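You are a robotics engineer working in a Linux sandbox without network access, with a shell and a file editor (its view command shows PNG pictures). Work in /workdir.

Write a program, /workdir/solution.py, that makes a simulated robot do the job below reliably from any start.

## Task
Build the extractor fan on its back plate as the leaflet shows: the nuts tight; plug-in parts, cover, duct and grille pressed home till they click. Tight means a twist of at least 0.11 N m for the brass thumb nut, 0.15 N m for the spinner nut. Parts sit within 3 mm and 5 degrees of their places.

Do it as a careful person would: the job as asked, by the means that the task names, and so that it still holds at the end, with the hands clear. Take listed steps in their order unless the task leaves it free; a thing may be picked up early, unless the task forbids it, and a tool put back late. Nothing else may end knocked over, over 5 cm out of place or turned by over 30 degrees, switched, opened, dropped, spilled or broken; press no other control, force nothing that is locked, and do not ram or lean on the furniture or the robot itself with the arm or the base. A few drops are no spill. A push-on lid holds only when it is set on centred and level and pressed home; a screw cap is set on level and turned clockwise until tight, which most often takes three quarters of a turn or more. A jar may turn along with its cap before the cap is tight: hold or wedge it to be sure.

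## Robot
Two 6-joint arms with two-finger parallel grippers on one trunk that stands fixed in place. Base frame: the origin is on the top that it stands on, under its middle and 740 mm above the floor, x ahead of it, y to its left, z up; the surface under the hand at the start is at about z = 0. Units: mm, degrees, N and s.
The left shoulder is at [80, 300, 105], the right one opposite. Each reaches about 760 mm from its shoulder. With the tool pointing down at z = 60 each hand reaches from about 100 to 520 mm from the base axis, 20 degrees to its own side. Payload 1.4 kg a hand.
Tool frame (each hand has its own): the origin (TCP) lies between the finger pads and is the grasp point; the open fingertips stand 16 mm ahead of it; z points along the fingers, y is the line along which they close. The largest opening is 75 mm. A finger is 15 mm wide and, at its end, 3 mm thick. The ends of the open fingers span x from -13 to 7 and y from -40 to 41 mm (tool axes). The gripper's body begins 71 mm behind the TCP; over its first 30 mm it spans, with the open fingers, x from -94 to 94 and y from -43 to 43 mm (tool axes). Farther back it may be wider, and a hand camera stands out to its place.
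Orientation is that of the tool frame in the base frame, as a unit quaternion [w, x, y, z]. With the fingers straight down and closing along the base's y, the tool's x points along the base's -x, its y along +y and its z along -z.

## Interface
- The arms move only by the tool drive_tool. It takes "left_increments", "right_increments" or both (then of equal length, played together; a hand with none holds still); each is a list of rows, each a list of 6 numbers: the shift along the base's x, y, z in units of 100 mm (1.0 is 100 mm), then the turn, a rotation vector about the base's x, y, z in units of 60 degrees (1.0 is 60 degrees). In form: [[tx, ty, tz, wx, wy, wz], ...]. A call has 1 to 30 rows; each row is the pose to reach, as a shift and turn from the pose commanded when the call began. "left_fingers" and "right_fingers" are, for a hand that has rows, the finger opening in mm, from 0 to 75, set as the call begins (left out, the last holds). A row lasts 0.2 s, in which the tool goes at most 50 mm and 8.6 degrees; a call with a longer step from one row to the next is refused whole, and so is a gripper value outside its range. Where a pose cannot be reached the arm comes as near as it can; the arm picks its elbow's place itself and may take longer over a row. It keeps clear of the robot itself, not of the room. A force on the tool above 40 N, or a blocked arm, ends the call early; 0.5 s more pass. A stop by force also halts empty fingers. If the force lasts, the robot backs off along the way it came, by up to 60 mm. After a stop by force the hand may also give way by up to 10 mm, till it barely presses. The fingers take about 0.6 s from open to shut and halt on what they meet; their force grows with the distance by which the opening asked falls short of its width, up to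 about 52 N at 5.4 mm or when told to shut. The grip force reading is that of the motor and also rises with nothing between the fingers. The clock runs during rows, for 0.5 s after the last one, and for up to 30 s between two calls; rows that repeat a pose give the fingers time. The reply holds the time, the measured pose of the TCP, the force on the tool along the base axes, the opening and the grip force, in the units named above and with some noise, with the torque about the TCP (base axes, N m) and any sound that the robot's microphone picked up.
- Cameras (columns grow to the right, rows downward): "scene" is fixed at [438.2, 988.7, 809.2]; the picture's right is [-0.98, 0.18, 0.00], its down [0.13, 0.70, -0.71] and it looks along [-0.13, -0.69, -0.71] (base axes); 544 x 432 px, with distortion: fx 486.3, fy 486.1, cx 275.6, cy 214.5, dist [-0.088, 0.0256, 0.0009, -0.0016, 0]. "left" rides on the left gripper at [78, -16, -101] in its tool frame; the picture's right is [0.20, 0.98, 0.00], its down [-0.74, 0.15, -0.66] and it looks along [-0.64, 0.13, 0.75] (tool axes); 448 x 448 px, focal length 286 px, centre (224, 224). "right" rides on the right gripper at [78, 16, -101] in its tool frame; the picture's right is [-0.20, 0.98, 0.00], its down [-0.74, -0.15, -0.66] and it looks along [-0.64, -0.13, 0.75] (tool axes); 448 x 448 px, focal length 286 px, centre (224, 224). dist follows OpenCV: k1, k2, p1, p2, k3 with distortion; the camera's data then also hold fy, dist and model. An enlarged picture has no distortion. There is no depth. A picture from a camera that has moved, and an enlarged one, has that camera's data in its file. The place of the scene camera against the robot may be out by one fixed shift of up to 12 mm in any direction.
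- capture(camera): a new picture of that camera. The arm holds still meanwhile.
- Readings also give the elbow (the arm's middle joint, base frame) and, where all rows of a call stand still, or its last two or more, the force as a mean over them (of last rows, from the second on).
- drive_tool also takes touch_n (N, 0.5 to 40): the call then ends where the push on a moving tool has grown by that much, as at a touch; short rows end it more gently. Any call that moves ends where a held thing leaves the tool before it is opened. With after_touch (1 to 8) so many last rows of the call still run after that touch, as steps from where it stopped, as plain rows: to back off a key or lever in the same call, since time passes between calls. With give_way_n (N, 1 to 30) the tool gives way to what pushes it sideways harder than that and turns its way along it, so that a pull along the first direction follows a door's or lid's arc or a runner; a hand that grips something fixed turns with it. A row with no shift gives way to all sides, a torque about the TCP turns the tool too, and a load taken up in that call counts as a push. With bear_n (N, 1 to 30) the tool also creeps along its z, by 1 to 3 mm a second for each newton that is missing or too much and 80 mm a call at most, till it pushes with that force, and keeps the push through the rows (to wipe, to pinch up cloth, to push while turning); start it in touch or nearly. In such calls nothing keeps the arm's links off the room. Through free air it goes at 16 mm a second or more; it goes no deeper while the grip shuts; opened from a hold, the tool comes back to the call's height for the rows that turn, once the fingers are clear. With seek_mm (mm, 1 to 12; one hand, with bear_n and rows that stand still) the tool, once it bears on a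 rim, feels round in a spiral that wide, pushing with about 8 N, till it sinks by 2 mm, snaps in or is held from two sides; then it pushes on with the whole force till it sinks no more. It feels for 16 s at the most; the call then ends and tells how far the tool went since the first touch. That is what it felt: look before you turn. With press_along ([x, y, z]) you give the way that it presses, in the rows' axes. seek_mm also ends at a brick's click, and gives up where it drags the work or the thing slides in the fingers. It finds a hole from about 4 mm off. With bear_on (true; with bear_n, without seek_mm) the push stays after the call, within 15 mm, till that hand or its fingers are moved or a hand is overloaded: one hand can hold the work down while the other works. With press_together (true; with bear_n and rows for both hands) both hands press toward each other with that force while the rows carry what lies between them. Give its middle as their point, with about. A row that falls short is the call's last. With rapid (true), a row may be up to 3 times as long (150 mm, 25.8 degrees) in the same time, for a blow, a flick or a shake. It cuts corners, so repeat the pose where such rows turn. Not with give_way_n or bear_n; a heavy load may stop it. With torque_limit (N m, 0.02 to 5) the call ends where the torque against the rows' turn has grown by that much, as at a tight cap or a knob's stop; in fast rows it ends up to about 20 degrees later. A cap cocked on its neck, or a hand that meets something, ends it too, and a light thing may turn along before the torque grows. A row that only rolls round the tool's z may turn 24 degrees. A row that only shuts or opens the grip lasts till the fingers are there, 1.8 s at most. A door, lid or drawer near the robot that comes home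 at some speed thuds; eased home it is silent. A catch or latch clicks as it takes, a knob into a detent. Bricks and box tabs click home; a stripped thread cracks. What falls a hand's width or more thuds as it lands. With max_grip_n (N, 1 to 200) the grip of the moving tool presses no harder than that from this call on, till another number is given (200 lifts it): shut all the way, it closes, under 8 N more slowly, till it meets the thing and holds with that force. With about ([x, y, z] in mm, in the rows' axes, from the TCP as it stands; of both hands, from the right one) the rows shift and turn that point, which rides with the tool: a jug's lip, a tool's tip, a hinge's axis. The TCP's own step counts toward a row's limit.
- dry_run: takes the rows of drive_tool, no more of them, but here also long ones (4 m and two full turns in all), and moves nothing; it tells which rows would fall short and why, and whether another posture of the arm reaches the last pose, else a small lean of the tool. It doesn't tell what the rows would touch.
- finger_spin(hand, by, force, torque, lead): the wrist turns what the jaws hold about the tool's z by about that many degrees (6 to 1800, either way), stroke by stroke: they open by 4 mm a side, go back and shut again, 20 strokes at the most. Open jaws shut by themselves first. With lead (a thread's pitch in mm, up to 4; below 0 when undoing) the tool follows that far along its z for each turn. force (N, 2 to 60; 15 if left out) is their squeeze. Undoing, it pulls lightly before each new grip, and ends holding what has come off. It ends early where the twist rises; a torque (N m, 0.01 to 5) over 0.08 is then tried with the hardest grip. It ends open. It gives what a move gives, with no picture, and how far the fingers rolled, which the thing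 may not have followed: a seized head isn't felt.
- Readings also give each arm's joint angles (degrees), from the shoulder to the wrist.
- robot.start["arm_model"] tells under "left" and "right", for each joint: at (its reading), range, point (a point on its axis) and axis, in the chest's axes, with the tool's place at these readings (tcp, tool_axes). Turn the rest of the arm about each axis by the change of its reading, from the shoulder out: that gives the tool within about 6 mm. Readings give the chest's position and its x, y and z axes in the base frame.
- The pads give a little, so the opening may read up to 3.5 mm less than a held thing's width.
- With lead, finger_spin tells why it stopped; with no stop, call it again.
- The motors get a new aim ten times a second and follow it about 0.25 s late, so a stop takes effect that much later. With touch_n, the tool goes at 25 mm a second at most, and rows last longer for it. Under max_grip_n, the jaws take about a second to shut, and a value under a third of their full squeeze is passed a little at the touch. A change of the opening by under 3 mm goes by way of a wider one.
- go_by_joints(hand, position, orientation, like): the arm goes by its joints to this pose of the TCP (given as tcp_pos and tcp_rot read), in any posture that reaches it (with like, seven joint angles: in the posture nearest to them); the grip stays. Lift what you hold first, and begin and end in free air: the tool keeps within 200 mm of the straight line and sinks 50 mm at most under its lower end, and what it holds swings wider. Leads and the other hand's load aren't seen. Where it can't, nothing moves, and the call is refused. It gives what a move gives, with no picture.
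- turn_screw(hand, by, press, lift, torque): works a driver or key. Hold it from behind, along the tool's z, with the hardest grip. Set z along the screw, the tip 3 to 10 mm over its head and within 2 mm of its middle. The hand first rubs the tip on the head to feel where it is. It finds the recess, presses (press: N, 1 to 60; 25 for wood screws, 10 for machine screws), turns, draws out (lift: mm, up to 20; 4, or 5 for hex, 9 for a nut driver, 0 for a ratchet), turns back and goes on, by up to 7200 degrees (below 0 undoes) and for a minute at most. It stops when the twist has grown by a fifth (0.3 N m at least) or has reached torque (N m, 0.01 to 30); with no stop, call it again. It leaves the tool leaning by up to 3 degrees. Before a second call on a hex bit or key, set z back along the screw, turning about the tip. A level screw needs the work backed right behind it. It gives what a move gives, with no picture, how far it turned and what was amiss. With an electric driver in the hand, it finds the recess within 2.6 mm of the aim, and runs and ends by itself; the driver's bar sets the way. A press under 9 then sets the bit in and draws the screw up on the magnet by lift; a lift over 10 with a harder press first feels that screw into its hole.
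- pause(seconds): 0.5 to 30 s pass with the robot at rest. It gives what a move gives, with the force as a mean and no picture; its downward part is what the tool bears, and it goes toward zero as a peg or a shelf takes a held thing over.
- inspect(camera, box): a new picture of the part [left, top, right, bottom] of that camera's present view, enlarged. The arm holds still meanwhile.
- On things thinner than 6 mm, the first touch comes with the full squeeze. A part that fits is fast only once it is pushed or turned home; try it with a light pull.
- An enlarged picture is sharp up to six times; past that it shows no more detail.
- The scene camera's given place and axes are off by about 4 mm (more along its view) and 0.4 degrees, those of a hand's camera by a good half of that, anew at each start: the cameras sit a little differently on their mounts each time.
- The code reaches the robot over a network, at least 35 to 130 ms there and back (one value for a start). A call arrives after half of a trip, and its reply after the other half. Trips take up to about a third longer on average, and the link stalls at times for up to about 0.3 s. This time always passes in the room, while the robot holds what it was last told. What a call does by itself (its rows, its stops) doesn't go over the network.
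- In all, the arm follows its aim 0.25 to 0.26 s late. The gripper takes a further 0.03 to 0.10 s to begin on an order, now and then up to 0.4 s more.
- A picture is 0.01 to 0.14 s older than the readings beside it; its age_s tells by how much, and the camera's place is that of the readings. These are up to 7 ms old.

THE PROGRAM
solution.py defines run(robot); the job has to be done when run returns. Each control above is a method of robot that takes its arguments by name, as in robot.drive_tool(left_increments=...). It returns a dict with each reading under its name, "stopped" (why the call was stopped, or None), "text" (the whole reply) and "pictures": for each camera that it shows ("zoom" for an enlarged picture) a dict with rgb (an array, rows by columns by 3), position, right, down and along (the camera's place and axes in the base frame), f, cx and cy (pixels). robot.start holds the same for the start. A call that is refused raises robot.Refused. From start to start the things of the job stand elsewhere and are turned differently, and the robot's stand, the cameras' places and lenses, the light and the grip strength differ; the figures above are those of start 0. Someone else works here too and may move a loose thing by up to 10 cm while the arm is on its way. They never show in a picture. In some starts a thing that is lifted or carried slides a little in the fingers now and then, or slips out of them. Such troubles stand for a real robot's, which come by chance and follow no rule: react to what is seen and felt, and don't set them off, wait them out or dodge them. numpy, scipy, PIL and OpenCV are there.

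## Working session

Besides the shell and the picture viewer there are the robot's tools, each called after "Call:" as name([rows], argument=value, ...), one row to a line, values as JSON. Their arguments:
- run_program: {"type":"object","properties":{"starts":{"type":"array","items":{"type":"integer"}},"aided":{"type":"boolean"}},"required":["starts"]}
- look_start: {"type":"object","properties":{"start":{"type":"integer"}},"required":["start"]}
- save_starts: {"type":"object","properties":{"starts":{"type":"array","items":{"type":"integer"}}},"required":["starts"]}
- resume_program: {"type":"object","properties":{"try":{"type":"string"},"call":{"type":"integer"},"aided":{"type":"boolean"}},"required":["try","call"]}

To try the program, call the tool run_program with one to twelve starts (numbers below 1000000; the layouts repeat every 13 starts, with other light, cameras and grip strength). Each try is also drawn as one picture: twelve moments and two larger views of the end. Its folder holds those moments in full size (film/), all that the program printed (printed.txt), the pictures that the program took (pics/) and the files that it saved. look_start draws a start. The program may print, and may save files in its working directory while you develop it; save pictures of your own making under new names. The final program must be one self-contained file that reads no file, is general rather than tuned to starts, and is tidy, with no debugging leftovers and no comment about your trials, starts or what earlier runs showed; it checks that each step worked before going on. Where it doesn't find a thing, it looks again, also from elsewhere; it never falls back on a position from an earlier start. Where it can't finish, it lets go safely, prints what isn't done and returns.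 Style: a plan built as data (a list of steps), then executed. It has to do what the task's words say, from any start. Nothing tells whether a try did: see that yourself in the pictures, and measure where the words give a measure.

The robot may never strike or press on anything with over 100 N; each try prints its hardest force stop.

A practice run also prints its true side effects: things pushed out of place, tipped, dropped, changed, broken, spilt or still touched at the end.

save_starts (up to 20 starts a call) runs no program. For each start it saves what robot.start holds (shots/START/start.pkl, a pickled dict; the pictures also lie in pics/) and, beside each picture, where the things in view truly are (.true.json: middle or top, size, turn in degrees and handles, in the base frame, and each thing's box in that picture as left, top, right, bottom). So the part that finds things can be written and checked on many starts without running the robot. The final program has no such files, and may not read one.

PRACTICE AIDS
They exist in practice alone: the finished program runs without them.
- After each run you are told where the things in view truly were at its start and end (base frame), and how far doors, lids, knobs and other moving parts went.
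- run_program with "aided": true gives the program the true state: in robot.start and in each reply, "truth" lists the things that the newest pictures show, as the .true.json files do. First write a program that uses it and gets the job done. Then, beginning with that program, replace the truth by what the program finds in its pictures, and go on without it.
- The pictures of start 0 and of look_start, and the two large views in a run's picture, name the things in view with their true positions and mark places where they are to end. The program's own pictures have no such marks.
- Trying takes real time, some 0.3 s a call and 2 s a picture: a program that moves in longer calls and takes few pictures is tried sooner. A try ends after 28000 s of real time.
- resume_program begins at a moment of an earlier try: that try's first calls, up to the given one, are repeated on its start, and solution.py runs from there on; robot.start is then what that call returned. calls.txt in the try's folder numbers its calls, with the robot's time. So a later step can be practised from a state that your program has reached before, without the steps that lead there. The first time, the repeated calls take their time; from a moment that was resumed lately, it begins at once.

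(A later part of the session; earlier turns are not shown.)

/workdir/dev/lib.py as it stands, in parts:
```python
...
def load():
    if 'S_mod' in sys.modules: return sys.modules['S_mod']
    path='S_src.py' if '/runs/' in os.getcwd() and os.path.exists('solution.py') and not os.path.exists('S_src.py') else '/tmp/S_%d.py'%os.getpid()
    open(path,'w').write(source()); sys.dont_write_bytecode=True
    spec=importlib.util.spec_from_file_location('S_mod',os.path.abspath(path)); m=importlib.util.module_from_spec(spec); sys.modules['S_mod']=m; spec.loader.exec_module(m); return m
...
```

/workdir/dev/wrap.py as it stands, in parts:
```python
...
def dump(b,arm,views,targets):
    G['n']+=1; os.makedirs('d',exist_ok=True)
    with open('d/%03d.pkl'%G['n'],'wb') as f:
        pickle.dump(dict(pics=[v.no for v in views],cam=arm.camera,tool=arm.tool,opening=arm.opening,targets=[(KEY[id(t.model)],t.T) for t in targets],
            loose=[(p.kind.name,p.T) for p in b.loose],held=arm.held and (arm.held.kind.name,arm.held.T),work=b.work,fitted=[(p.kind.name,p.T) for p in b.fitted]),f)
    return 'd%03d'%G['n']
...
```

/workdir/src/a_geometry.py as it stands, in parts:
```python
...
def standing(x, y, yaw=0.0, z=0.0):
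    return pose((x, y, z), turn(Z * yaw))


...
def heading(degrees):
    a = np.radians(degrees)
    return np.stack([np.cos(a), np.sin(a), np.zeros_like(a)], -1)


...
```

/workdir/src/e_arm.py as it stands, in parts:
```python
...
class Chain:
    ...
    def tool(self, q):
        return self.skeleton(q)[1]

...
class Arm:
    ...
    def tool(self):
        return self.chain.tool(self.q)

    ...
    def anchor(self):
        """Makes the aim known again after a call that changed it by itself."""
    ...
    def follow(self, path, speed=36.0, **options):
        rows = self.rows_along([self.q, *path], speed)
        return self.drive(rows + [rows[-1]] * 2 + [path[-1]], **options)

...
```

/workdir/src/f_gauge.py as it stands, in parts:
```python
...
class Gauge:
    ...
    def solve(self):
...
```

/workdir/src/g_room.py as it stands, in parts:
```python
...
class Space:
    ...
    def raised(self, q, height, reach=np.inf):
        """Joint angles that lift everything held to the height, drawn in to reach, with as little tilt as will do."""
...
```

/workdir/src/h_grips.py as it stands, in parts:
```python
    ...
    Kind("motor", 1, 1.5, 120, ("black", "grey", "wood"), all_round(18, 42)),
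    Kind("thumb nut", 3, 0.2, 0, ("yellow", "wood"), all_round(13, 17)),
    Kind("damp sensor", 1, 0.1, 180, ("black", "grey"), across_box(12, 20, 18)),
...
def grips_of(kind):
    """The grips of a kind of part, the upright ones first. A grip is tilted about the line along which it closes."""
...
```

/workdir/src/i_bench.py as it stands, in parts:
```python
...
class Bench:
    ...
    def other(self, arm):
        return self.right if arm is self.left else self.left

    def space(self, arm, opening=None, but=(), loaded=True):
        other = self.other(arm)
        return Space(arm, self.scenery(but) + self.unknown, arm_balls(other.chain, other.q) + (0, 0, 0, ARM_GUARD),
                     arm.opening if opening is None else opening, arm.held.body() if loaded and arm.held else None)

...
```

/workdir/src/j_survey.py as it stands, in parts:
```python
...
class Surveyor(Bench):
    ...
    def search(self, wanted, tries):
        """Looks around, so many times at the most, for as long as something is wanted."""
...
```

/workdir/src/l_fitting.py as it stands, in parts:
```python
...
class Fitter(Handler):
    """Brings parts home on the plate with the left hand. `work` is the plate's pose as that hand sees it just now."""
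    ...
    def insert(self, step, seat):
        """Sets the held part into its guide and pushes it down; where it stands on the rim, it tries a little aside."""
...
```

```bash
cd /workdir; cat src/j_survey.py; cat dev/wrap.py
```

```text
# ---------------------------------------------------------------------------------------------- finding things

LEAFLET_FACE = np.array([(x, -96.5 + 151.5 * s, 265 * s) for x in range(-205, 206, 10) for s in np.linspace(0.01, 0.99, 30)])
LIKELY, SURE = 0.3, 0.5


@dataclass(eq=False)
class Look:
    """A wide picture of the table, with the posture of the robot as it was taken."""
    arm: Arm
    q: np.ndarray
    opening: float
    balls: np.ndarray
    view: View = None

    @property
    def camera(self):
        return self.arm.chain.camera(self.q)

    @property
    def hand(self):
        return Body(hand_model(round(self.opening)), self.arm.chain.tool(self.q), unsure=True)

    def hidden(self, bodies, rays):
        """For rays from the camera, whether the robot or one of the bodies is in the way."""
        eye = self.camera[:3, 3]
        to_balls = self.balls[:, :3] - eye
        along = rays @ to_balls.T
        return ((cast([self.hand] + bodies, eye, rays)[2] >= 0)
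                | ((along > 0) & (norm(to_balls) ** 2 - along ** 2 < (self.balls[:, 3] + 8) ** 2)).any(1))

    def sees(self, point, bodies):
        """Whether a point is in plain sight."""
        local = carry(inverse(self.camera), point)
        return norm(local[:2]) < 0.72 * local[2] and not self.hidden(bodies, unit(point - self.camera[:3, 3])[None])[0]

    def shows(self, bodies):
        """How well each cell of the table is shown."""
        shown = clearness(self.camera)
        near = np.flatnonzero(shown)
        shown[near] *= np.where(self.hidden(bodies, unit(CELLS[near] - self.camera[:3, 3])), 0.1, 1)
        return shown

    def unexplained(self, bodies):
        """A mask of the pixels that show neither the robot nor one of the bodies."""
        grid = np.mgrid[1.5:WIDE_SIZE:4, 1.5:WIDE_SIZE:4].T
        hidden = self.hidden(bodies, self.view.rays(grid.reshape(-1, 2)) @ self.camera[:3, :3].T).reshape(grid.shape[:2])
        return cv2.dilate(np.kron(hidden, np.ones((4, 4))), np.ones((7, 7))) == 0

    def evidence(self, hues, unexplained):
        """A picture that is 1 where one of some hues shows, -1 where the bare table shows, and 0 elsewhere."""
        masks = self.view.hues
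        return (sum(masks[hue] for hue in hues) - masks["table"].astype(int)).astype(np.float32) * unexplained

    def bare(self, body, unexplained):
        """The share of a body in whose place the picture shows the bare table."""
        local = carry(inverse(self.camera) @ body.T, body.model.cloud)
        pixels = self.view.project(local)
        pixels = pixels[self.view.holds(pixels) & (local[:, 2] > 20)].round().astype(int)
        size = 2 * int(5 * self.view.f / norm(local.mean(0))) + 3
        table = cv2.erode(self.view.hues["table"].astype(np.uint8), np.ones((size, size))) & unexplained
        return table[pixels[:, 1], pixels[:, 0]].sum() / len(local)

    def overlap(self, body, evidence, reach):
        """Slides a body's shape over the evidence by up to reach pixels. Gives the best agreement, and the body there."""
        view, camera = self.view, self.camera
        local = carry(inverse(camera) @ body.T, body.model.corners)
        pixels = view.project(local).clip(-40, WIDE_SIZE + 40)
        step = max(1.0, np.ptp(pixels, axis=0).max() / 40)
        pad, size = int(reach / step), (np.ptp(pixels, axis=0) / step).astype(int) + 10
        grid = pixels.min(0) + step * (np.mgrid[-pad:size[0] + pad, -pad:size[1] + pad].T - 4)
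        own = grid[pad:pad + size[1], pad:pad + size[0]]
        inside = cast([body], camera[:3, 3], view.rays(own.reshape(-1, 2)) @ camera[:3, :3].T)[2].reshape(size[::-1]) >= 0
        if local[:, 2].min() < 20 or not inside.any():
            return 0.0, body
        near, far = (cv2.dilate(inside.astype(np.float32), np.ones((n, n))) for n in (3, 7))
        shape = inside / inside.sum() - (far - near) / max((far - near).sum(), 1)
        scores = cv2.matchTemplate((view.sample(grid, evidence) * view.holds(grid)).astype(np.float32),
                                   shape.astype(np.float32), cv2.TM_CCORR)
        _, score, _, best = cv2.minMaxLoc(scores)
        at = view.project(carry(inverse(camera), body.middle)) + step * (np.array(best) - pad)
        return score / 2, body.moved(pose(view.spot(camera, at, body.middle[2]) - body.middle))

    def trial(self, kind, rest, seed, evidence, reach, others):
        """The part that best explains the evidence around a pixel, lying in some way."""
        at = self.view.spot(self.camera, seed, carry(rest, kind.model.middle)[2])
        period = kind.period if rest[2, 2] > 0.5 else 360
        yaws = np.linspace(0, period, max(6, int(period * kind.model.reach / 700)) if period else 1, endpoint=False)
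        bodies = [Body(kind.model, standing(*at[:2], yaw) @ rest) for yaw in yaws]
        score, body = max((self.overlap(body, evidence, reach) for body in bodies), key=lambda option: option[0])
        if score < 0.3:
            return None
        body = self.overlap(body, evidence, 6)[1]
        result = fit([self.view], self.camera, [body], [self.hand] + others, pose(body.middle), [6, 6, 1, 0.2, 0.2, 12], [5, 3, 2, 1])
        T = result.move @ body.T @ inverse(rest)
        score = self.overlap(body.moved(result.move), evidence, 0)[0]
        nearness = min(1, 1.1 - norm(at - self.camera[:3, 3]) / 2500)
        return Part(kind, standing(*T[:2, 3], yaw_of(T)) @ rest, score * result.match * nearness)

    def parts(self, kinds, others, unexplained):
        """Parts of some kinds that may be in this picture besides the other bodies."""
        camera = self.camera
        for kind in kinds:
            evidence = self.evidence(kind.hues, unexplained)
            for patch in patches(cv2.morphologyEx((evidence > 0).astype(np.uint8), cv2.MORPH_OPEN, np.ones((2, 2))), 25):
                spots = self.view.spot(camera, patch, kind.model.middle[2])
                near = (norm(spots - camera[:3, 3]) < 620) & (abs(spots - CELLS.mean(0)) < np.ptp(CELLS, axis=0) / 2 + 40).all(1)
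                if near.sum() < 25:
                    continue
                width = self.view.f * kind.bulk / np.median(carry(inverse(camera), spots[near])[:, 2])
                if not 0.3 < near.sum() / width ** 2 < (5 if kind.bulk < 40 else 20):
                    continue
                reach = max(width / 2, 10)
                tiles = np.unique((patch[near] - patch[near].min(0)) // int(3.5 * reach), axis=0, return_inverse=True)[1].ravel()
                for tile in np.flatnonzero(np.bincount(tiles) > 0.25 * width ** 2):
                    part = self.trial(kind, np.eye(4), patch[near][tiles == tile].mean(0), evidence, reach, others)
                    if part:
                        yield part

    def leaflets(self):
        """Poses of the leaflet that the straight borders of the bare table suggest."""
        view, camera = self.view, self.camera
        table = cv2.morphologyEx(view.hues["table"].astype(np.uint8), cv2.MORPH_OPEN, np.ones((5, 5)))
        for contour in cv2.findContours(table, cv2.RETR_LIST, cv2.CHAIN_APPROX_NONE)[0]:
            corners = cv2.approxPolyDP(contour, 2.5, True)[:, 0]
            for ends in zip(corners, np.roll(corners, -1, 0)):
                a, b = sorted(view.spot(camera, np.array(ends), 0), key=lambda p: -np.arctan2(*(p - camera[:3, 3])[1::-1]))
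                if norm(ends[0] - ends[1]) > 35 and 50 < norm(b - a) < 470 and view.holds(np.mean(ends, 0), 5):
                    for corner, x in ((a, -210), (b, 210)):
                        yield standing(*corner[:2], np.degrees(np.arctan2(*(b - a)[1::-1]))) @ standing(-x, 96.5)

    def printed(self, others, leaflets):
        """For each pose of the leaflet, how much of its face shows print rather than a plain surface or the table."""
        blue = tone(self.view.smooth[..., 2])
        busy = cv2.blur(abs(blue - cv2.blur(blue, (7, 7))), (15, 15)) > 0.03
        evidence = np.where(self.view.hues["table"], -2, np.where(busy, 1, -0.5)) * self.unexplained(others)
        local = np.array([carry(inverse(self.camera) @ T, LEAFLET_FACE) for T in leaflets])
        pixels = self.view.project(local)
        return (self.view.sample(pixels, evidence.astype(np.float32)) * self.view.holds(pixels) * (local[..., 2] > 20)).mean(1)


def gaze(chain, target, yaw, pitch, lean, distance):
    """Joint angles at which the camera sees a target from a distance, in the part of its picture above the fingers."""
    out = target - chain.base
    R = turn(Z * np.degrees(np.arctan2(out[1], out[0]))) @ turn(-Y * pitch) @ turn(X * lean) @ turn(Z * yaw) @ DOWN
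    return chain.solve(pose(target - R @ carry(chain.mount, distance * unit(np.array([0, -0.45, 1.0]))), R), 4.0)


@lru_cache(None)
def lookouts(name):
    """Postures from which an arm can look over the table, and how well each one shows each cell."""
    chain, postures, shown = Chain(name, FLAW_MEAN), [], []
    for azimuth, r, z, tilt, yaw in product(range(-75, 91, 15), (200, 270, 350, 430), (160, 240), (0, 15, 30, 45), (-100, -50, 0, 50, 100)):
        azimuth *= -chain.side
        q = chain.solve(pose(chain.base + r * heading(azimuth) + z * Z, turn(Z * azimuth) @ turn(-Y * tilt) @ turn(Z * yaw) @ DOWN), 5.0)
        if q is not None:
            postures.append(q)
            shown.append(clearness(chain.camera(q)))
    return np.array(postures), np.array(shown)


def clearness(camera):
    """How well a hand's camera shows each cell of the table: near, from above, and clear of the fingers."""
    local = carry(inverse(camera), CELLS)
    u, v = (local[:, :2] / np.maximum(local[:, 2:], 1)).T
    steep = (camera[2, 3] - CELLS[:, 2]) / norm(local)
    return ((abs(u) < 0.7) & (v > -0.7) & (v < 0.75 * abs(u) - 0.1) & (v < 0.35)) * np.clip(
        np.minimum((640 - norm(local)) / 340, (steep - 0.35) / 0.3), 0, 1)


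class Surveyor(Bench):
    """Finds the things on the table, and the flaws of the arms."""

    def __init__(self, robot):
        super().__init__(robot)
        self.looks = []

    def outlook(self, arm, q, opening):
        other = self.other(arm)
        return Look(arm, q, opening, np.vstack([arm_balls(other.chain, other.q), arm_balls(arm.chain, q)[10:]]))

    def look(self, arm):
        look = replace(self.outlook(arm, arm.q, arm.opening), view=arm.picture())
        self.looks.append(look)
        self.unseen *= 1 - 0.85 * look.shows(self.scenery())
        return look

    def interest(self):
        """How much each cell is worth a look: where a part may be, and most where one has been seen badly."""
        reach = np.min([norm(CELLS - arm.chain.base) for arm in self.arms], 0)
        chance = np.clip((780 - reach) / 100, 0, 1)
        if self.plate is not None:
            chance *= 0.1 + around(self.plate[:3, 3], 300)
        taken = self.scenery(but=[part for part in self.loose if part.merit < SURE])
        chance *= np.min([body.model.distance(carry(inverse(body.T), CELLS - 6 * Z)) for body in taken], 0) > 8
        return self.unseen * (chance + sum(150 * (1 - part.merit) ** 4 * around(part.T[:3, 3], 25) for part in self.loose))

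    def look_around(self, interest, arms):
        """Looks from the free posture that shows most of the cells of interest and has not been used lately."""
        options = []
        for arm in arms:
            postures, shown = lookouts(arm.name)
            ease = 1 / (1 + abs(postures - arm.q).max(1) / 300)
            for look in self.looks:
                ease *= (look.arm is not arm) | (abs(postures - look.q).max(1) > 20)
            space = self.space(arm)
            for k in islice((k for k in np.argsort(-ease * (shown @ interest)) if space.free(postures[k], 30, 100)), 25):
                options.append((ease[k] * self.outlook(arm, postures[k], 10).shows(self.scenery()) @ interest, arm, postures[k]))
        for _, arm, q in sorted(options, key=lambda option: -option[0]):
            if self.way(arm, q):
                self.travel(arm, q, None if arm.held else 10)
                return self.look(arm)
        raise Trouble("there is no place to look from")

    def lacking(self, kind):
        """How many parts of a kind are neither fitted, nor held, nor seen well."""
        sure = [part for part in self.loose if part.merit >= SURE] + self.fitted + [arm.held for arm in self.arms if arm.held]
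        return kind.count - sum(part.kind is kind for part in sure)

    def notice(self, look):
        """Brings the list of loose parts up to date with a look."""
        others = self.fixtures() + self.assembly(True) + [arm.held.body(arm.tool, True) for arm in self.arms if arm.held]
        unexplained = look.unexplained(others)
        for part in self.loose:
            bare = look.bare(part.body(), unexplained)
            if part.merit >= SURE > part.merit * (1 - bare) ** 2:
                self.unseen = np.maximum(self.unseen, 3 * around(part.T[:3, 3], 70))
            part.merit *= (1 - bare) ** 2
        kinds = [kind for kind in KINDS.values() if sum(part.kind is kind for part in self.fitted) < kind.count]
        self.sift(list(look.parts(kinds, others, unexplained)), look)

    def sift(self, found, look):
        """Keeps those of the known and the newly found parts that no better one clashes with."""
        old, self.loose, eye = self.loose, [], look.camera[:3, 3]
        for part in sorted(old + found, key=lambda part: -part.merit):
            body, better = part.body(), [other.body() for other in self.loose]
            if part.merit < LIKELY or distance_to(better, carry(body.T, body.model.cloud)) < 0:
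                continue
            if part in old or part.merit > 0.7 or cast(better, eye, unit(body.middle - eye)[None])[2][0] < 0:
                self.loose.append(part)

    def measure_loose(self, arm, part, span):
        """Fits a loose part to a close picture, beginning from several turns of it. Gives its pose and the fit."""
        model, camera = part.kind.model, arm.camera
        view = self.close_view(arm, carry(part.T, np.vstack([model.corners + span * d for d in (X, -X, Y, -Y)])))
        others = [self.hand(arm)] + self.scenery(but=[part], unsure=True)
        best, period = (part.T, Fit(np.eye(4), 0, 0, np.ones(6))), part.kind.period
        for yaw in period * np.array([0, 1, -1, 2, -2, 3][:6 if period else 1]) / 6:
            body = Body(model, part.T @ standing(0, 0, yaw))
            body = body.moved(slid_across(view, camera, body, others, body.middle, span))
            result = fit([view], camera, [body], others, pose(body.middle), [5, 5, 3, 0.3, 0.3, 6], [3, 2, 1.2, 0.8])
            if result.match > best[1].match + 0.02:
                best = result.move @ body.T, result
        return best

    def look_closer(self, look):
        """Takes enlarged pictures of the doubtful parts that the newest look shows."""
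        for part in self.loose:
            if part.merit < SURE and self.lacking(part.kind) > 0 and look.sees(part.body().middle, self.scenery(but=[part])):
                T, found = self.measure_loose(look.arm, part, 12)
                if found.match > 0.62:
                    part.T, part.merit = standing(*T[:2, 3], yaw_of(T)), found.match
                else:
                    part.merit *= 0.8
        self.sift([], look)

    def search(self, wanted, tries):
        """Looks around, so many times at the most, for as long as something is wanted."""
        for _ in range(tries):
            if not wanted():
                break
            look = self.look_around(self.interest(), self.arms)
            self.notice(look)
            self.look_closer(look)

    def find(self, kind):
        """The loose parts of a kind, the one that was seen best first."""
        def found():
            return sorted((part for part in self.loose if part.kind is kind and part.merit >= SURE), key=lambda part: -part.merit)

        self.search(lambda: not found(), 30)
        if not found():
            raise Stuck(f"no {kind.name} is to be seen")
        return found()

    def find_leaflet(self):
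        """Puts the leaflet where all looks so far agree with it best, if they show enough of it."""
        self.leaflet = None
        leaflets = [T for look in self.looks for T in look.leaflets() if 450 < T[0, 3] < 950]
        if leaflets:
            merits = sum(look.printed(self.scenery(unsure=True), leaflets) for look in self.looks)
            if merits.max() > 1.0:
                self.leaflet = leaflets[merits.argmax()]

    def sight_plate(self, look):
        """Adds a picture to those that gauge its arm, if it shows the plate."""
        found = acquire_plate(look.view, look.camera, look.arm.chain.mount, look.opening, self.gauge.plate)
        if found:
            self.gauge.sightings.append(Sighting(look.arm, look.q, found[0], found[1].spread, found[1].match))
            self.gauge.solve()
            self.plate = self.gauge.plate

    def viewpoints(self, arm, target):
        """Free postures from which an arm's camera looks down at a point."""
        space = self.space(arm)
        ways = product((0, -35, 35, -70, 70, -100, 100), (0, 15, 30, 45), (0, -20, 20), (220, 280, 340))
        return [q for q in (gaze(arm.chain, target, *way) for way in ways)
                if space.free(q, 30, 60) and unit(arm.chain.camera(q)[:3, 3] - target)[2] > 0.55]

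    def calibrate(self, arm, wanted):
        """Looks at the plate from postures that differ as much as they can."""
        options = self.viewpoints(arm, carry(self.plate, (25, 0, DECK)))
        for _ in range(wanted + 5):
            taken = [s.q for s in self.gauge.sightings if s.arm is arm]
            if len(taken) >= wanted or not options:
                break
            novelty = [min(norm((q - old) * (1, 1, 1, 1, 1.5, 0.5)) for old in taken or [arm.q]) for q in options]
            q = options.pop(np.argmax(novelty))
            if self.way(arm, q):
                self.travel(arm, q)
                self.sight_plate(self.look(arm))

    def survey(self):
        """Finds the plate, the leaflet and the parts, keeping out of the room that has not been seen yet."""
        for arm in self.arms:
            arm.anchor()
            arm.follow([self.space(arm).raised(arm.q, 140, 300), PARKED], fingers=10)
        for _ in range(25):
            if self.plate is None:
                self.sight_plate(self.look_around(self.interest() * (0.2 + around(400 * X, 200)), self.arms))
        if self.plate is None:
            raise Stuck("the back plate is not to be seen")
        for arm in self.arms:
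            self.park(self.other(arm))
            self.calibrate(arm, 3)
        for _ in range(8):
            self.find_leaflet()
            if self.leaflet is not None:
                break
            self.look_around(self.interest() * (CELLS[:, 0] > 450), self.arms)
        self.unknown = [LOW_AIR]
        for arm, views in ((self.right, 5), (self.left, 6)):
            self.park(self.other(arm))
            self.calibrate(arm, views)
        self.find_leaflet()
        for look in self.looks:
            self.notice(look)
        self.unseen = np.prod([1 - 0.85 * look.shows(self.scenery()) for look in self.looks], 0)
        self.looks = deque(self.looks, 12)
        self.search(lambda: any(self.lacking(kind) > 0 for kind in KINDS.values()), 20)
        self.unknown = []
"""Logging around the program: log.txt, dNNN.pkl (fits, drawn on demand by dev/d.py), states."""
from xlib import *
import traceback
G=dict(clock=0,n=0,pics=0,calls=0,b=None); fits=[]
def log(*a):
    with open('log.txt','a') as f: print('%5.0f'%G['clock'],*a,file=f)
def r1(v,n=1): return np.round(np.asarray(v,float),n)+0.0
def hook(cls,name):
    old=getattr(cls,name)
    def deco(f):
        setattr(cls,name,lambda *a,**k:f(old,*a,**k)); return f
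    return deco
@hook(Arm,'note')
def _(old,a,reply):
    old(a,reply); G['clock']=reply['clock']; G['calls']+=1; e=extra(a)
    if e and G['calls']>2 or reply.get('stopped'): log('      reply',a.name,'w',a.opening,r1(a.tool[:3,3]),'F',reply[a.name+'_wrist_force'],'|',reply['stopped'],'|',[x[:150] for x in e])
    return reply
@hook(Arm,'picture')
def _(old,a,box=None):
    v=old(a,box); G['pics']+=1; v.no=G['pics']; return v
@hook(Arm,'pulse')
def _(old,a,step):
    q=a.q; st=a.pulse_start.copy(); old(a,step); G['pulses']=G.get('pulses',0)+1
    open('pulses.txt','a').write(json.dumps([a.name,q.tolist(),step.tolist(),(a.q-q).tolist(),st.tolist(),a.held and a.held.kind.name])+'\n')
@hook(Arm,'follow')
def _(old,a,path,*p,**k):
    q0=a.q; r=old(a,path,*p,**k)
    if not r: open('lags.txt','a').write(json.dumps([a.name,a.held and a.held.kind.name,a.q.tolist(),(a.q-path[-1]).tolist(),np.sign(path[-1]-([q0]+list(path))[-2]).tolist(),(a.strain(Z,a.held.body().middle) if a.held else np.zeros(6)).tolist(),a.held and a.held.kind.weight])+'\n')
    return r
@hook(Arm,'trim')
def _(old,a,goal,point,*p,**k):
    G['pulses']=0; r=old(a,goal,point,*p,**k); e=gap(goal@pose(point),a.tool@pose(point))
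    log('    trim',G['pulses'],'pulses, off',r1(e)); return r
@hook(S,'fit')
def _(old,views,cam,t,o,*a):
    r=old(views,cam,t,o,*a); fits.append((views,cam,[x.moved(r.move) for x in t],o,r)); del fits[:-20]
    if t[0].model is PLATE: G['plate']=r; G['views']=views
    return r
KEY={id(m):k for k,m in MODELS.items()}|{id(PLATE):'plate',id(LEAFLET):'leaflet',id(MAST):'mast',id(ARM_FOOT):'foot'}
def dump(b,arm,views,targets):
    G['n']+=1; os.makedirs('d',exist_ok=True)
    with open('d/%03d.pkl'%G['n'],'wb') as f:
        pickle.dump(dict(pics=[v.no for v in views],cam=arm.camera,tool=arm.tool,opening=arm.opening,targets=[(KEY[id(t.model)],t.T) for t in targets],
            loose=[(p.kind.name,p.T) for p in b.loose],held=arm.held and (arm.held.kind.name,arm.held.T),work=b.work,fitted=[(p.kind.name,p.T) for p in b.fitted]),f)
    return 'd%03d'%G['n']
def listing(b): return ' '.join('%s(%.0f,%.0f|%.2f)'%(p.kind.name[:4],*p.T[:2,3],p.merit) for p in sorted(b.loose,key=lambda p:p.kind.name))
@hook(Surveyor,'look')
def _(old,b,arm):
    l=old(b,arm); log('    look',arm.name,'pic',l.view.no,r1(arm.camera[:3,3],0)); return l
@hook(Surveyor,'notice')
def _(old,b,look):
    was=list(b.loose); old(b,look); f=lambda p:'%s(%.0f,%.0f|%.2f)'%(p.kind.name,*p.T[:2,3],p.merit)
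    near=lambda p,L:any(q.kind is p.kind and norm(q.T[:2,3]-p.T[:2,3])<15 for q in L)
    new=[f(p) for p in b.loose if not near(p,was)]; gone=[f(p) for p in was if not near(p,b.loose)]
    if new or gone: log('    notice pic',look.view.no,'+',*new,'-',*gone)
@hook(Surveyor,'survey')
def _(old,b):
    G['b']=b; old(b); log('SURVEY',len(b.looks),'looks',len(b.gauge.sightings),'sightings; plate',r1(b.plate[:2,3]),r1(yaw_of(b.plate)),'leaflet',b.leaflet is not None and (r1(b.leaflet[:2,3]),r1(yaw_of(b.leaflet))),listing(b)); save(b,'survey')
@hook(Surveyor,'measure_loose')
def _(old,b,arm,part,span):
    fits.clear(); T,r=old(b,arm,part,span)
    log('   loose',part.kind.name,'m %.2f'%r.match,r.count,'moved',r1(gap(part.T,T)),dump(b,arm,fits[-1][0],[Body(part.kind.model,T)]) if fits else ''); return T,r
@hook(Handler,'pick')
def _(old,b,arm,part,grip):
    log('  pick',arm.name,part.kind.name,r1(part.T[:2,3],0),'tilt',grip.tilt,'skew',round(yaw_of(grip.askew))); old(b,arm,part,grip)
    log('   held w',arm.opening,'m %.2f'%arm.held.merit,'off',r1(gap(inverse(grip.T),arm.held.T)),dump(b,arm,fits[-1][0],[arm.held.body(arm.tool)]))
@hook(Handler,'watch_held')
def _(old,b,arm,view,others):
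    fits.clear(); T=arm.held.T; m=old(b,arm,view,others); G['held']=m
    if len(fits)>1: log('   WATCH m %.2f'%fits[0][4].match,'best %.2f'%max(f[4].match for f in fits[1:]),'moved',r1(gap(T,arm.held.T)),dump(b,arm,[view],[arm.held.body(arm.tool)]))
    return m
@hook(Handler,'put_down')
def _(old,b,arm,*a):
    log('  put_down',arm.name,arm.held.kind.name); old(b,arm,*a); log('   put at',r1(b.loose[-1].T[:2,3],0))
@hook(Fitter,'sight')
def _(old,b,step,seat,doubt):
    w=b.work; a=b.left; fits.clear()
    try: views=old(b,step,seat,doubt)
    except Trouble:
        log('   sight FAILED m %.2f'%G['plate'].match,dump(b,a,G['views'],[Body(PLATE,b.work)]+[p.body(b.work) for p in b.fitted]+([a.held.body(a.tool)] if a.held else []))); raise
    r=G['plate']
    d=dump(b,a,views,[Body(PLATE,b.work)]+[p.body(b.work) for p in b.fitted]+([a.held.body(a.tool)] if a.held else []))
    rel=inverse(b.work@seat)@a.tool@a.held.T if a.held else None
    log('   sight m %.2f'%r.match,r.count,'jump',r1(gap(w@seat,b.work@seat)[:3]),*(('held %.2f'%G['held'],'rel',r1(rel[:3,3]),'lean',r1(np.degrees(rel[:2,2])),'yaw %.1f'%yaw_of(rel)) if a.held else ()),d); return views
@hook(Fitter,'fit_fitted')
def _(old,b,part,views,doubt):
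    T,r=old(b,part,views,doubt); log('   fitted?',part.kind.name,'m %.2f'%r.match,r.count,'off',r1(gap(part.T,T)),'sd',r1(r.spread)); return T,r
@hook(Fitter,'bear_down')
def _(old,b,seat,h,force):
    a=b.left; old(b,seat,h,force); rel=inverse(b.work@seat)@a.tool@a.held.T
    log('   push to',h,force,'N -> rel',r1(rel[:3,3]),'F',a.reply['left_wrist_force'],'sounds',a.sounds,'w',a.opening)
@hook(Arm,'drive')
def _(old,a,aims,fingers=None,**k):
    r=old(a,aims,fingers,**k)
    if fingers==0 and not a.held and 'max_grip_n' in k and G.get('screw'): log('    stroke',k,'z %.1f'%a.tool[2,3],'q6 %.0f'%a.q[5],'w',a.opening,'g',a.reply[a.name+'_grasp_force'],'Mz',a.reply[a.name+'_moment'][2],[t for t in tru(a,'nut') if t[0][2]>30 and norm(t[0][:2]-a.tool[:2,3])<25])
    return r
@hook(Fitter,'install')
def _(old,b,step):
    log('STEP',PLAN.index(step),step.name)
    try: old(b,step)
    except (Stuck,Trouble,b.robot.Refused) as e: log('TROUBLE',repr(e),[f.name for f in traceback.extract_tb(e.__traceback__) if f.name not in('_','<lambda>')]); raise
    save(b,'s%02d'%PLAN.index(step),False)
@hook(Fitter,'screw')
def _(old,b,step,seat):
    G['screw']=1
    try: old(b,step,seat)
    finally: G['screw']=0
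class Stop(BaseException): pass
LIMIT=dict(clock=3300,tries=5)
@hook(Fitter,'empty_hands')
def _(old,b):
    G['tries']=G.get('tries',0)+1
    if G['clock']>LIMIT['clock']: log('TIME LIMIT'); raise Stop
    old(b)
    if G['tries']>LIMIT['tries'] and G.get('step'): raise Stop
@hook(Fitter,'carry_out')
def _(old,b,step):
    G['tries']=0; G['step']=1
    try: old(b,step)
    except Stop:
        if G['clock']>LIMIT['clock']: raise
        log('SKIPPED',step.name); print('SKIPPED',step.name); save(b,'skip%02d'%PLAN.index(step),False)
        if step.name in('motor',): raise
    finally: G['step']=0
def go(robot):
    S.print=lambda *a:(log('PRINT',*a),'fitted' in str(a[0])[:7] or print(*a))
    t=time.process_time()
    try: S.run(robot)
    except Stop: pass
    except BaseException:
        log('CRASH',traceback.format_exc())
        if G['b']: save(G['b'],'crash',False)
        raise
    log('END cpu %.0f'%(time.process_time()-t),G['calls'],'calls',G['pics'],'pics',__import__('resource').getrusage(0).ru_maxrss//1024,'MB')
```

```bash
cd /workdir; cat solution.py; ls runs | tail -5; cat runs/041*/printed.txt | cut -c1-420 | head -40; cat src/a_geometry.py | head -40; cat dev/xlib.py | head -70
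```

```text
import sys; sys.path.insert(0,'/workdir/dev')
from xlib import *
def run(robot):
    b=Fitter(robot); a=b.left
    for arm in b.arms:
        arm.anchor(); arm.follow([b.space(arm).raised(arm.q, 140, 300), PARKED], fingers=10)
    def dry(qs):
        o=a.ideal.tool(a.sent); rows=[(gap(o,a.ideal.tool(q))/np.repeat([100,60],3)).tolist() for q in qs]
        t=time.time(); r=robot.dry_run(left_increments=rows); print('%.2f'%(time.time()-t),{k:v for k,v in r.items() if k!='pictures'} if len(qs)==1 else r['text']); return r
    dry([PARKED+5])
    g=a.chain.solve(pose((140,279,20),turn(Z*-15)@DOWN)); print(g)
    dry(list(np.linspace(a.q,np.array([16.89,-26.6,148.28,61.76,88.11,29.1]),12)))
    dry(list(np.linspace(a.q,np.array([16.89,-36.6,158.28,61.76,88.11,29.1]),12)))
    dry(list(np.linspace(a.q,np.array([90,50,50,61.76,88.11,29.1]),20)))
    dry([np.array([16.89,-36.6,158.28,61.76,88.11,29.1])])
    dry([np.array([16.89,-36.6,158.28,61.76,88.11,29.1]),PARKED,np.array([16.89,-46.6,168.28,61.76,88.11,29.1]),PARKED])
    print(robot.pause(seconds=0.5)['clock'])
040_start34
040_start35
040_start36
040_start37
041_start37
0.90 {'stopped': None, 'text': 'every row is in reach', 'every row is in reach': '', 'truth': [{'name': 'motor grommet', 'centre': [137.0, 248.0, 5.0], 'size': [16.0, 16.0, 10.0], 'yaw': -113.0, 'tilt': 0, 'foot_top_z': [0.0, 10.0]}, {'name': 'motor grommet', 'centre': [266.0, 40.0, 5.0], 'size': [16.0, 16.0, 10.0], 'yaw': 42.0, 'tilt': 0, 'foot_top_z': [0.0, 10.0]}, {'name': 'motor grommet', 'centre': [260.0, 199.0,
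[ 14.55 -29.77 150.37  59.5   89.82  -0.45]
0.24 every row is in reach
0.28 left hand would fall short: row 10, 11, 12 (row 10: the arm would meet the robot's body; short by 10.0 mm and 0.0 degrees; no clear posture reaches the last pose from here; it does with the tool turned by [-6.0, 29.0, 0.0] degrees about the base axes)
0.32 left hand would fall short: row 19, 20 (row 19: the arm would meet the robot's body; short by 20.0 mm and 2.0 degrees; no clear posture reaches the last pose from here)
0.27 {'stopped': None, 'text': "left hand would fall short: row 1 (row 1: the arm would meet the robot's body; short by 62.0 mm and 3.0 degrees; no clear posture reaches the last pose from here; it does with the tool turned by [-6.0, 29.0, 0.0] degrees about the base axes)", 'left hand would fall short': "row 1 (row 1: the arm would meet the robot's body; short by 62.0 mm and 3.0 degrees; no clear posture reaches the
0.55 left hand would fall short: row 1, 2, 3, 4 (row 1: the arm would meet the robot's body; short by 62.0 mm and 3.0 degrees; another posture of the arm reaches the last pose)
9.3
"""Builds the extractor fan on its back plate, in the order of the leaflet.

Everything is found with the hand cameras, by fitting solid models to the edges in their pictures.
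The back plate serves as the gauge that shows where the hands truly are.
Lengths are in mm, joint angles in degrees; a pose is a 4 x 4 matrix.
"""
import re
from collections import deque
from contextlib import suppress
from dataclasses import dataclass, replace
from functools import cached_property, lru_cache
from itertools import islice, product

import cv2
import numpy as np
from scipy.spatial import ConvexHull
from scipy.spatial.transform import Rotation

# ---------------------------------------------------------------------------------------------- geometry

X, Y, Z = np.eye(3)
DOWN = np.diag([-1.0, 1.0, -1.0])


def norm(v):
    return np.linalg.norm(v, axis=-1)


def unit(v):
    return v / np.maximum(norm(v), 1e-12)[..., None]


def turn(degrees):
    """The rotation matrix of a rotation vector given in degrees."""
    return cv2.Rodrigues(np.radians(np.asarray(degrees, float)))[0]


def turn_of(R):
    """The rotation vector, in degrees, of a rotation matrix or a pose."""
    return np.degrees(Rotation.from_matrix(R[..., :3, :3]).as_rotvec())
"""Helpers for experiments: from xlib import *"""
import sys,os,pickle,time,json; sys.path.insert(0,'/workdir/dev')
from mock import S,NAMES,lib
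globals().update({k:v for k,v in vars(S).items() if not k.startswith('__')})
def truth_parts(b,layout):
    for t in json.load(open(f'/workdir/shots/{layout}/pics/000_scene.true.json'))['things']:
        T=standing(*t['centre'][:2],t['yaw'])
        if 'leaflet' in t['name']: b.leaflet=T
        else: b.loose.append(Part(KINDS[NAMES[t['name']]],T@pose((0,-11*(t['name']=='fan motor'),0)),0.8))
class P(pickle.Pickler):
    def persistent_id(s,o):
        if o is s.robot: return 'robot'
        if isinstance(o,Kind): return o.name
    def reducer_override(s,o):
        if isinstance(o,View): return (_view,(o.rgb,o.f,o.centre,o.read))
        return NotImplemented
def _view(rgb,f,c,read): return View(dict(rgb=rgb,f=f,cx=c[0]+.5,cy=c[1]+.5,position=read[:3,3],right=read[:3,0],down=read[:3,1],along=read[:3,2]))
class U(pickle.Unpickler):
    def persistent_load(s,i): return s.robot if i=='robot' else KINDS[i]
def save(b,name,looks=True):
    for a in b.arms: a.reply={k:v for k,v in a.reply.items() if k!='pictures'}
    keep=b.looks
    if not looks: b.looks=[replace(l,view=None) for l in keep]
    with open(name+'.state','wb') as f: p=P(f); p.robot=b.robot; p.dump(b)
    b.looks=keep
def restore(robot,path):
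    u=U(open(path,'rb')); u.robot=robot; b=u.load()
    r=robot.pause(seconds=0.5)
    for a in b.arms:
        q=a.q; a.note(r)
        if abs(q-a.q).max()>.25: print('restore: q differs',a.name,a.q-q)
    return b
def offline(path):
    u=U(open(path,'rb')); u.robot=None; return u.load()
def show(views,cam,targets,others,name):
    lib.sheet([lib.overlay(S,v,cam,targets,others,2) for v in views],name,2)
def extra(a): return [l for l in a.reply['text'].split('\n') if l and ('out of reach' in l or not l.startswith(('left','right','clock','chest')))]
def tru(a,name): return [(t['centre'],t['yaw'],t['tilt']) for t in a.reply.get('truth',[]) if name in t['name']]
def pic(path):
    from PIL import Image
    p=json.load(open(path.replace('.png','.json'))); p['rgb']=np.array(Image.open(path).convert('RGB')); return View(p)
def layout_of(robot):
    mine={(t['name'],tuple(t['centre'])) for t in robot.start['truth']}
    return max(range(13),key=lambda l:len(mine&{(t['name'],tuple(t['centre'])) for t in json.load(open(f'/workdir/shots/{l}/pics/000_scene.true.json'))['things']}))
```

```bash
cd /workdir; cat > solution.py <<'EOF'
import sys; sys.path.insert(0,'/workdir/dev')
from xlib import *
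def run(robot):
    b=Fitter(robot); a=b.left
    for arm in b.arms:
        arm.anchor(); arm.follow([b.space(arm).raised(arm.q, 140, 300), PARKED], fingers=36)
    rng=np.random.default_rng(1); out=[]
    def dry(a,qs):
        o=a.ideal.tool(a.sent); rows=[(gap(o,a.ideal.tool(q))/np.repeat([100,60],3)).tolist() for q in qs]
        try: return robot.dry_run(**{a.name+'_increments':rows})['text']
        except robot.Refused as e: return 'REFUSED '+str(e)
    grips=[g for k in ('thumb nut','timer','motor','grommet') for g in grips_of(KINDS[k])]
    for group,n in (('own',260),('other',170),('mast',90)):
        k=0
        while k<n:
            a=b.left if k%4 else b.right
            c={'own':a.ideal.base,'other':b.other(a).ideal.base,'mast':np.zeros(3)}[group]
            p=c+rng.uniform(60,230)*heading(rng.uniform(-100,100))
            g=grips[rng.integers(len(grips))]
            q=a.chain.solve(g.on(standing(*p[:2],rng.uniform(0,360))),2.)
            if q is None: continue
            k+=1
            up=b.space(a).raised(q,130)
            mid=np.r_[q[0],PARKED[1:4],q[4:]]
            qs=list(np.linspace(PARKED,mid,5)[1:])+list(np.linspace(mid,up,11)[1:])+list(np.linspace(up,q,17)[1:])
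            out.append(dict(group=group,arm=a.name,qs=np.array(qs),other=b.other(a).q,text=dry(a,qs),tilt=g.tilt,p=p))
    pickle.dump(out,open('guard.pkl','wb'))
EOF
```

```text
(no output)
```

Call:
run_program(starts=[37], aided=true)

```text
start 37: the program ran to its end; ended at 85 s after 524 calls; force stops 0; side effects: none; picture: runs/042_start37/film.png
truly, at the start (base frame, mm): motor grommet middle [137.0, 248.0, 5.0], turned -113.0 degrees; motor grommet middle [266.0, 40.0, 5.0], turned 42.0 degrees; motor grommet middle [260.0, 199.0, 5.0], turned -137.0 degrees; fan motor middle [542.0, 137.0, 39.0], turned 3.0 degrees; impeller middle [368.0, -105.0, 15.0], turned -117.0 degrees; brass thumb nut middle [206.0, 66.0, 11.0], turned 152.0 degrees; brass thumb nut middle [149.0, 211.0, 11.0], turned 172.0 degrees; brass thumb nut middle [206.0, 209.0, 11.0], turned -104.0 degrees; spinner nut middle [308.0, -288.0, 10.0], turned -77.0 degrees; motor capacitor middle [246.0, -92.0, 16.0], turned -148.0 degrees; timer module middle [199.0, -46.0, 15.0], turned 30.0 degrees; damp sensor middle [120.0, 9.0, 13.0], turned -72.0 degrees; wiring cover middle [521.0, -200.0, 21.0], turned -64.0 degrees; fan duct middle [430.0, 442.0, 46.0], turned 101.0 degrees; fan grille middle [189.0, 542.0, 12.0], turned 53.0 degrees; fan leaflet middle [716.0, 203.0, 133.0], turned -90.0 degrees
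truly, at the end (base frame, mm): motor grommet middle [137.0, 248.0, 5.0], turned -113.0 degrees; motor grommet middle [260.0, 199.0, 5.0], turned -137.0 degrees; fan motor middle [542.0, 137.0, 39.0], turned 3.0 degrees; impeller middle [368.0, -105.0, 15.0], turned -117.0 degrees; brass thumb nut middle [149.0, 211.0, 11.0], turned 172.0 degrees; spinner nut middle [308.0, -288.0, 10.0], turned -77.0 degrees; motor capacitor middle [246.0, -92.0, 16.0], turned -148.0 degrees; wiring cover middle [521.0, -200.0, 21.0], turned -64.0 degrees; fan duct middle [430.0, 442.0, 46.0], turned 101.0 degrees; fan grille middle [189.0, 542.0, 12.0], turned 53.0 degrees
```

```bash
cd /workdir; cp /tmp/full.py solution.py; cat solution.py; cat > /tmp/g1.py <<'EOF'
import sys; sys.path.insert(0,'/workdir/dev')
from xlib import *
import collections
D=pickle.load(open('/workdir/runs/042_start37/guard.pkl','rb'))
c=collections.Counter()
for d in D:
    m=re.search(r'\(row (\d+): ([^;]*);',d['text'])
    d['row']=int(m[1]) if m else None; d['why']=m[2] if m else d['text'][:40]
    c[d['group'],d['why']]+=1
for k,v in sorted(c.items()): print(k,v)
print(collections.Counter((d['group'],d['row']) for d in D if d['row']).most_common(60))
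EOF
python /tmp/g1.py
```

```text
import sys; sys.path.insert(0,'/workdir/dev')
import wrap
def run(robot):
    wrap.go(robot)
('mast', 'every row is in reach') 48
('mast', 'joint 4 at its end (1 is at the shoulder)') 5
('mast', 'joint 4, 6 at its end (1 is at the shoulder)') 2
('mast', 'joint 6 at its end (1 is at the shoulder)') 1
('mast', 'the arm would meet the other arm') 1
('mast', "the arm would meet the robot's body") 33
('other', 'every row is in reach') 71
('other', 'joint 4 at its end (1 is at the shoulder)') 18
('other', 'joint 6 at its end (1 is at the shoulder)') 2
('other', 'the arm would meet the other arm') 35
('other', "the arm would meet the robot's body") 44
('own', 'every row is in reach') 128
('own', 'joint 4 at its end (1 is at the shoulder)') 7
('own', 'joint 4, 6 at its end (1 is at the shoulder)') 1
('own', 'joint 6 at its end (1 is at the shoulder)') 1
('own', "the arm would meet the robot's body") 123
[(('other', 4), 21), (('own', 4), 14), (('own', 12), 13), (('mast', 4), 13), (('own', 23), 10), (('other', 14), 10), (('own', 25), 9), (('own', 13), 9), (('own', 11), 7), (('own', 27), 7), (('own', 20), 6), (('own', 14), 6), (('other', 13), 6), (('other', 8), 6), (('own', 18), 5), (('own', 24), 5), (('own', 29), 5), (('own', 30), 5), (('other', 10), 5), (('other', 26), 5), (('other', 27), 5), (('other', 9), 5), (('own', 21), 4), (('own', 17), 4), (('own', 26), 4), (('own', 28), 4), (('other', 21), 4), (('other', 25), 4), (('own', 22), 3), (('other', 11), 3), (('other', 20), 3), (('other', 18), 3), (('other', 28), 3), (('mast', 8), 3), (('mast', 27), 3), (('mast', 28), 3), (('own', 15), 2), (('own', 9), 2), (('own', 3), 2), (('own', 19), 2), (('other', 7), 2), (('other', 5), 2), (('other', 29), 2), (('other', 6), 2), (('other', 30), 2), (('mast',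 29), 2), (('mast', 6), 2), (('mast', 15), 2), (('mast', 9), 2), (('mast', 26), 2), (('mast', 17), 2), (('own', 7), 1), (('own', 16), 1), (('own', 10), 1), (('own', 5), 1), (('other', 22), 1), (('other', 19), 1), (('other', 15), 1), (('other', 17), 1), (('other', 16), 1)]
```

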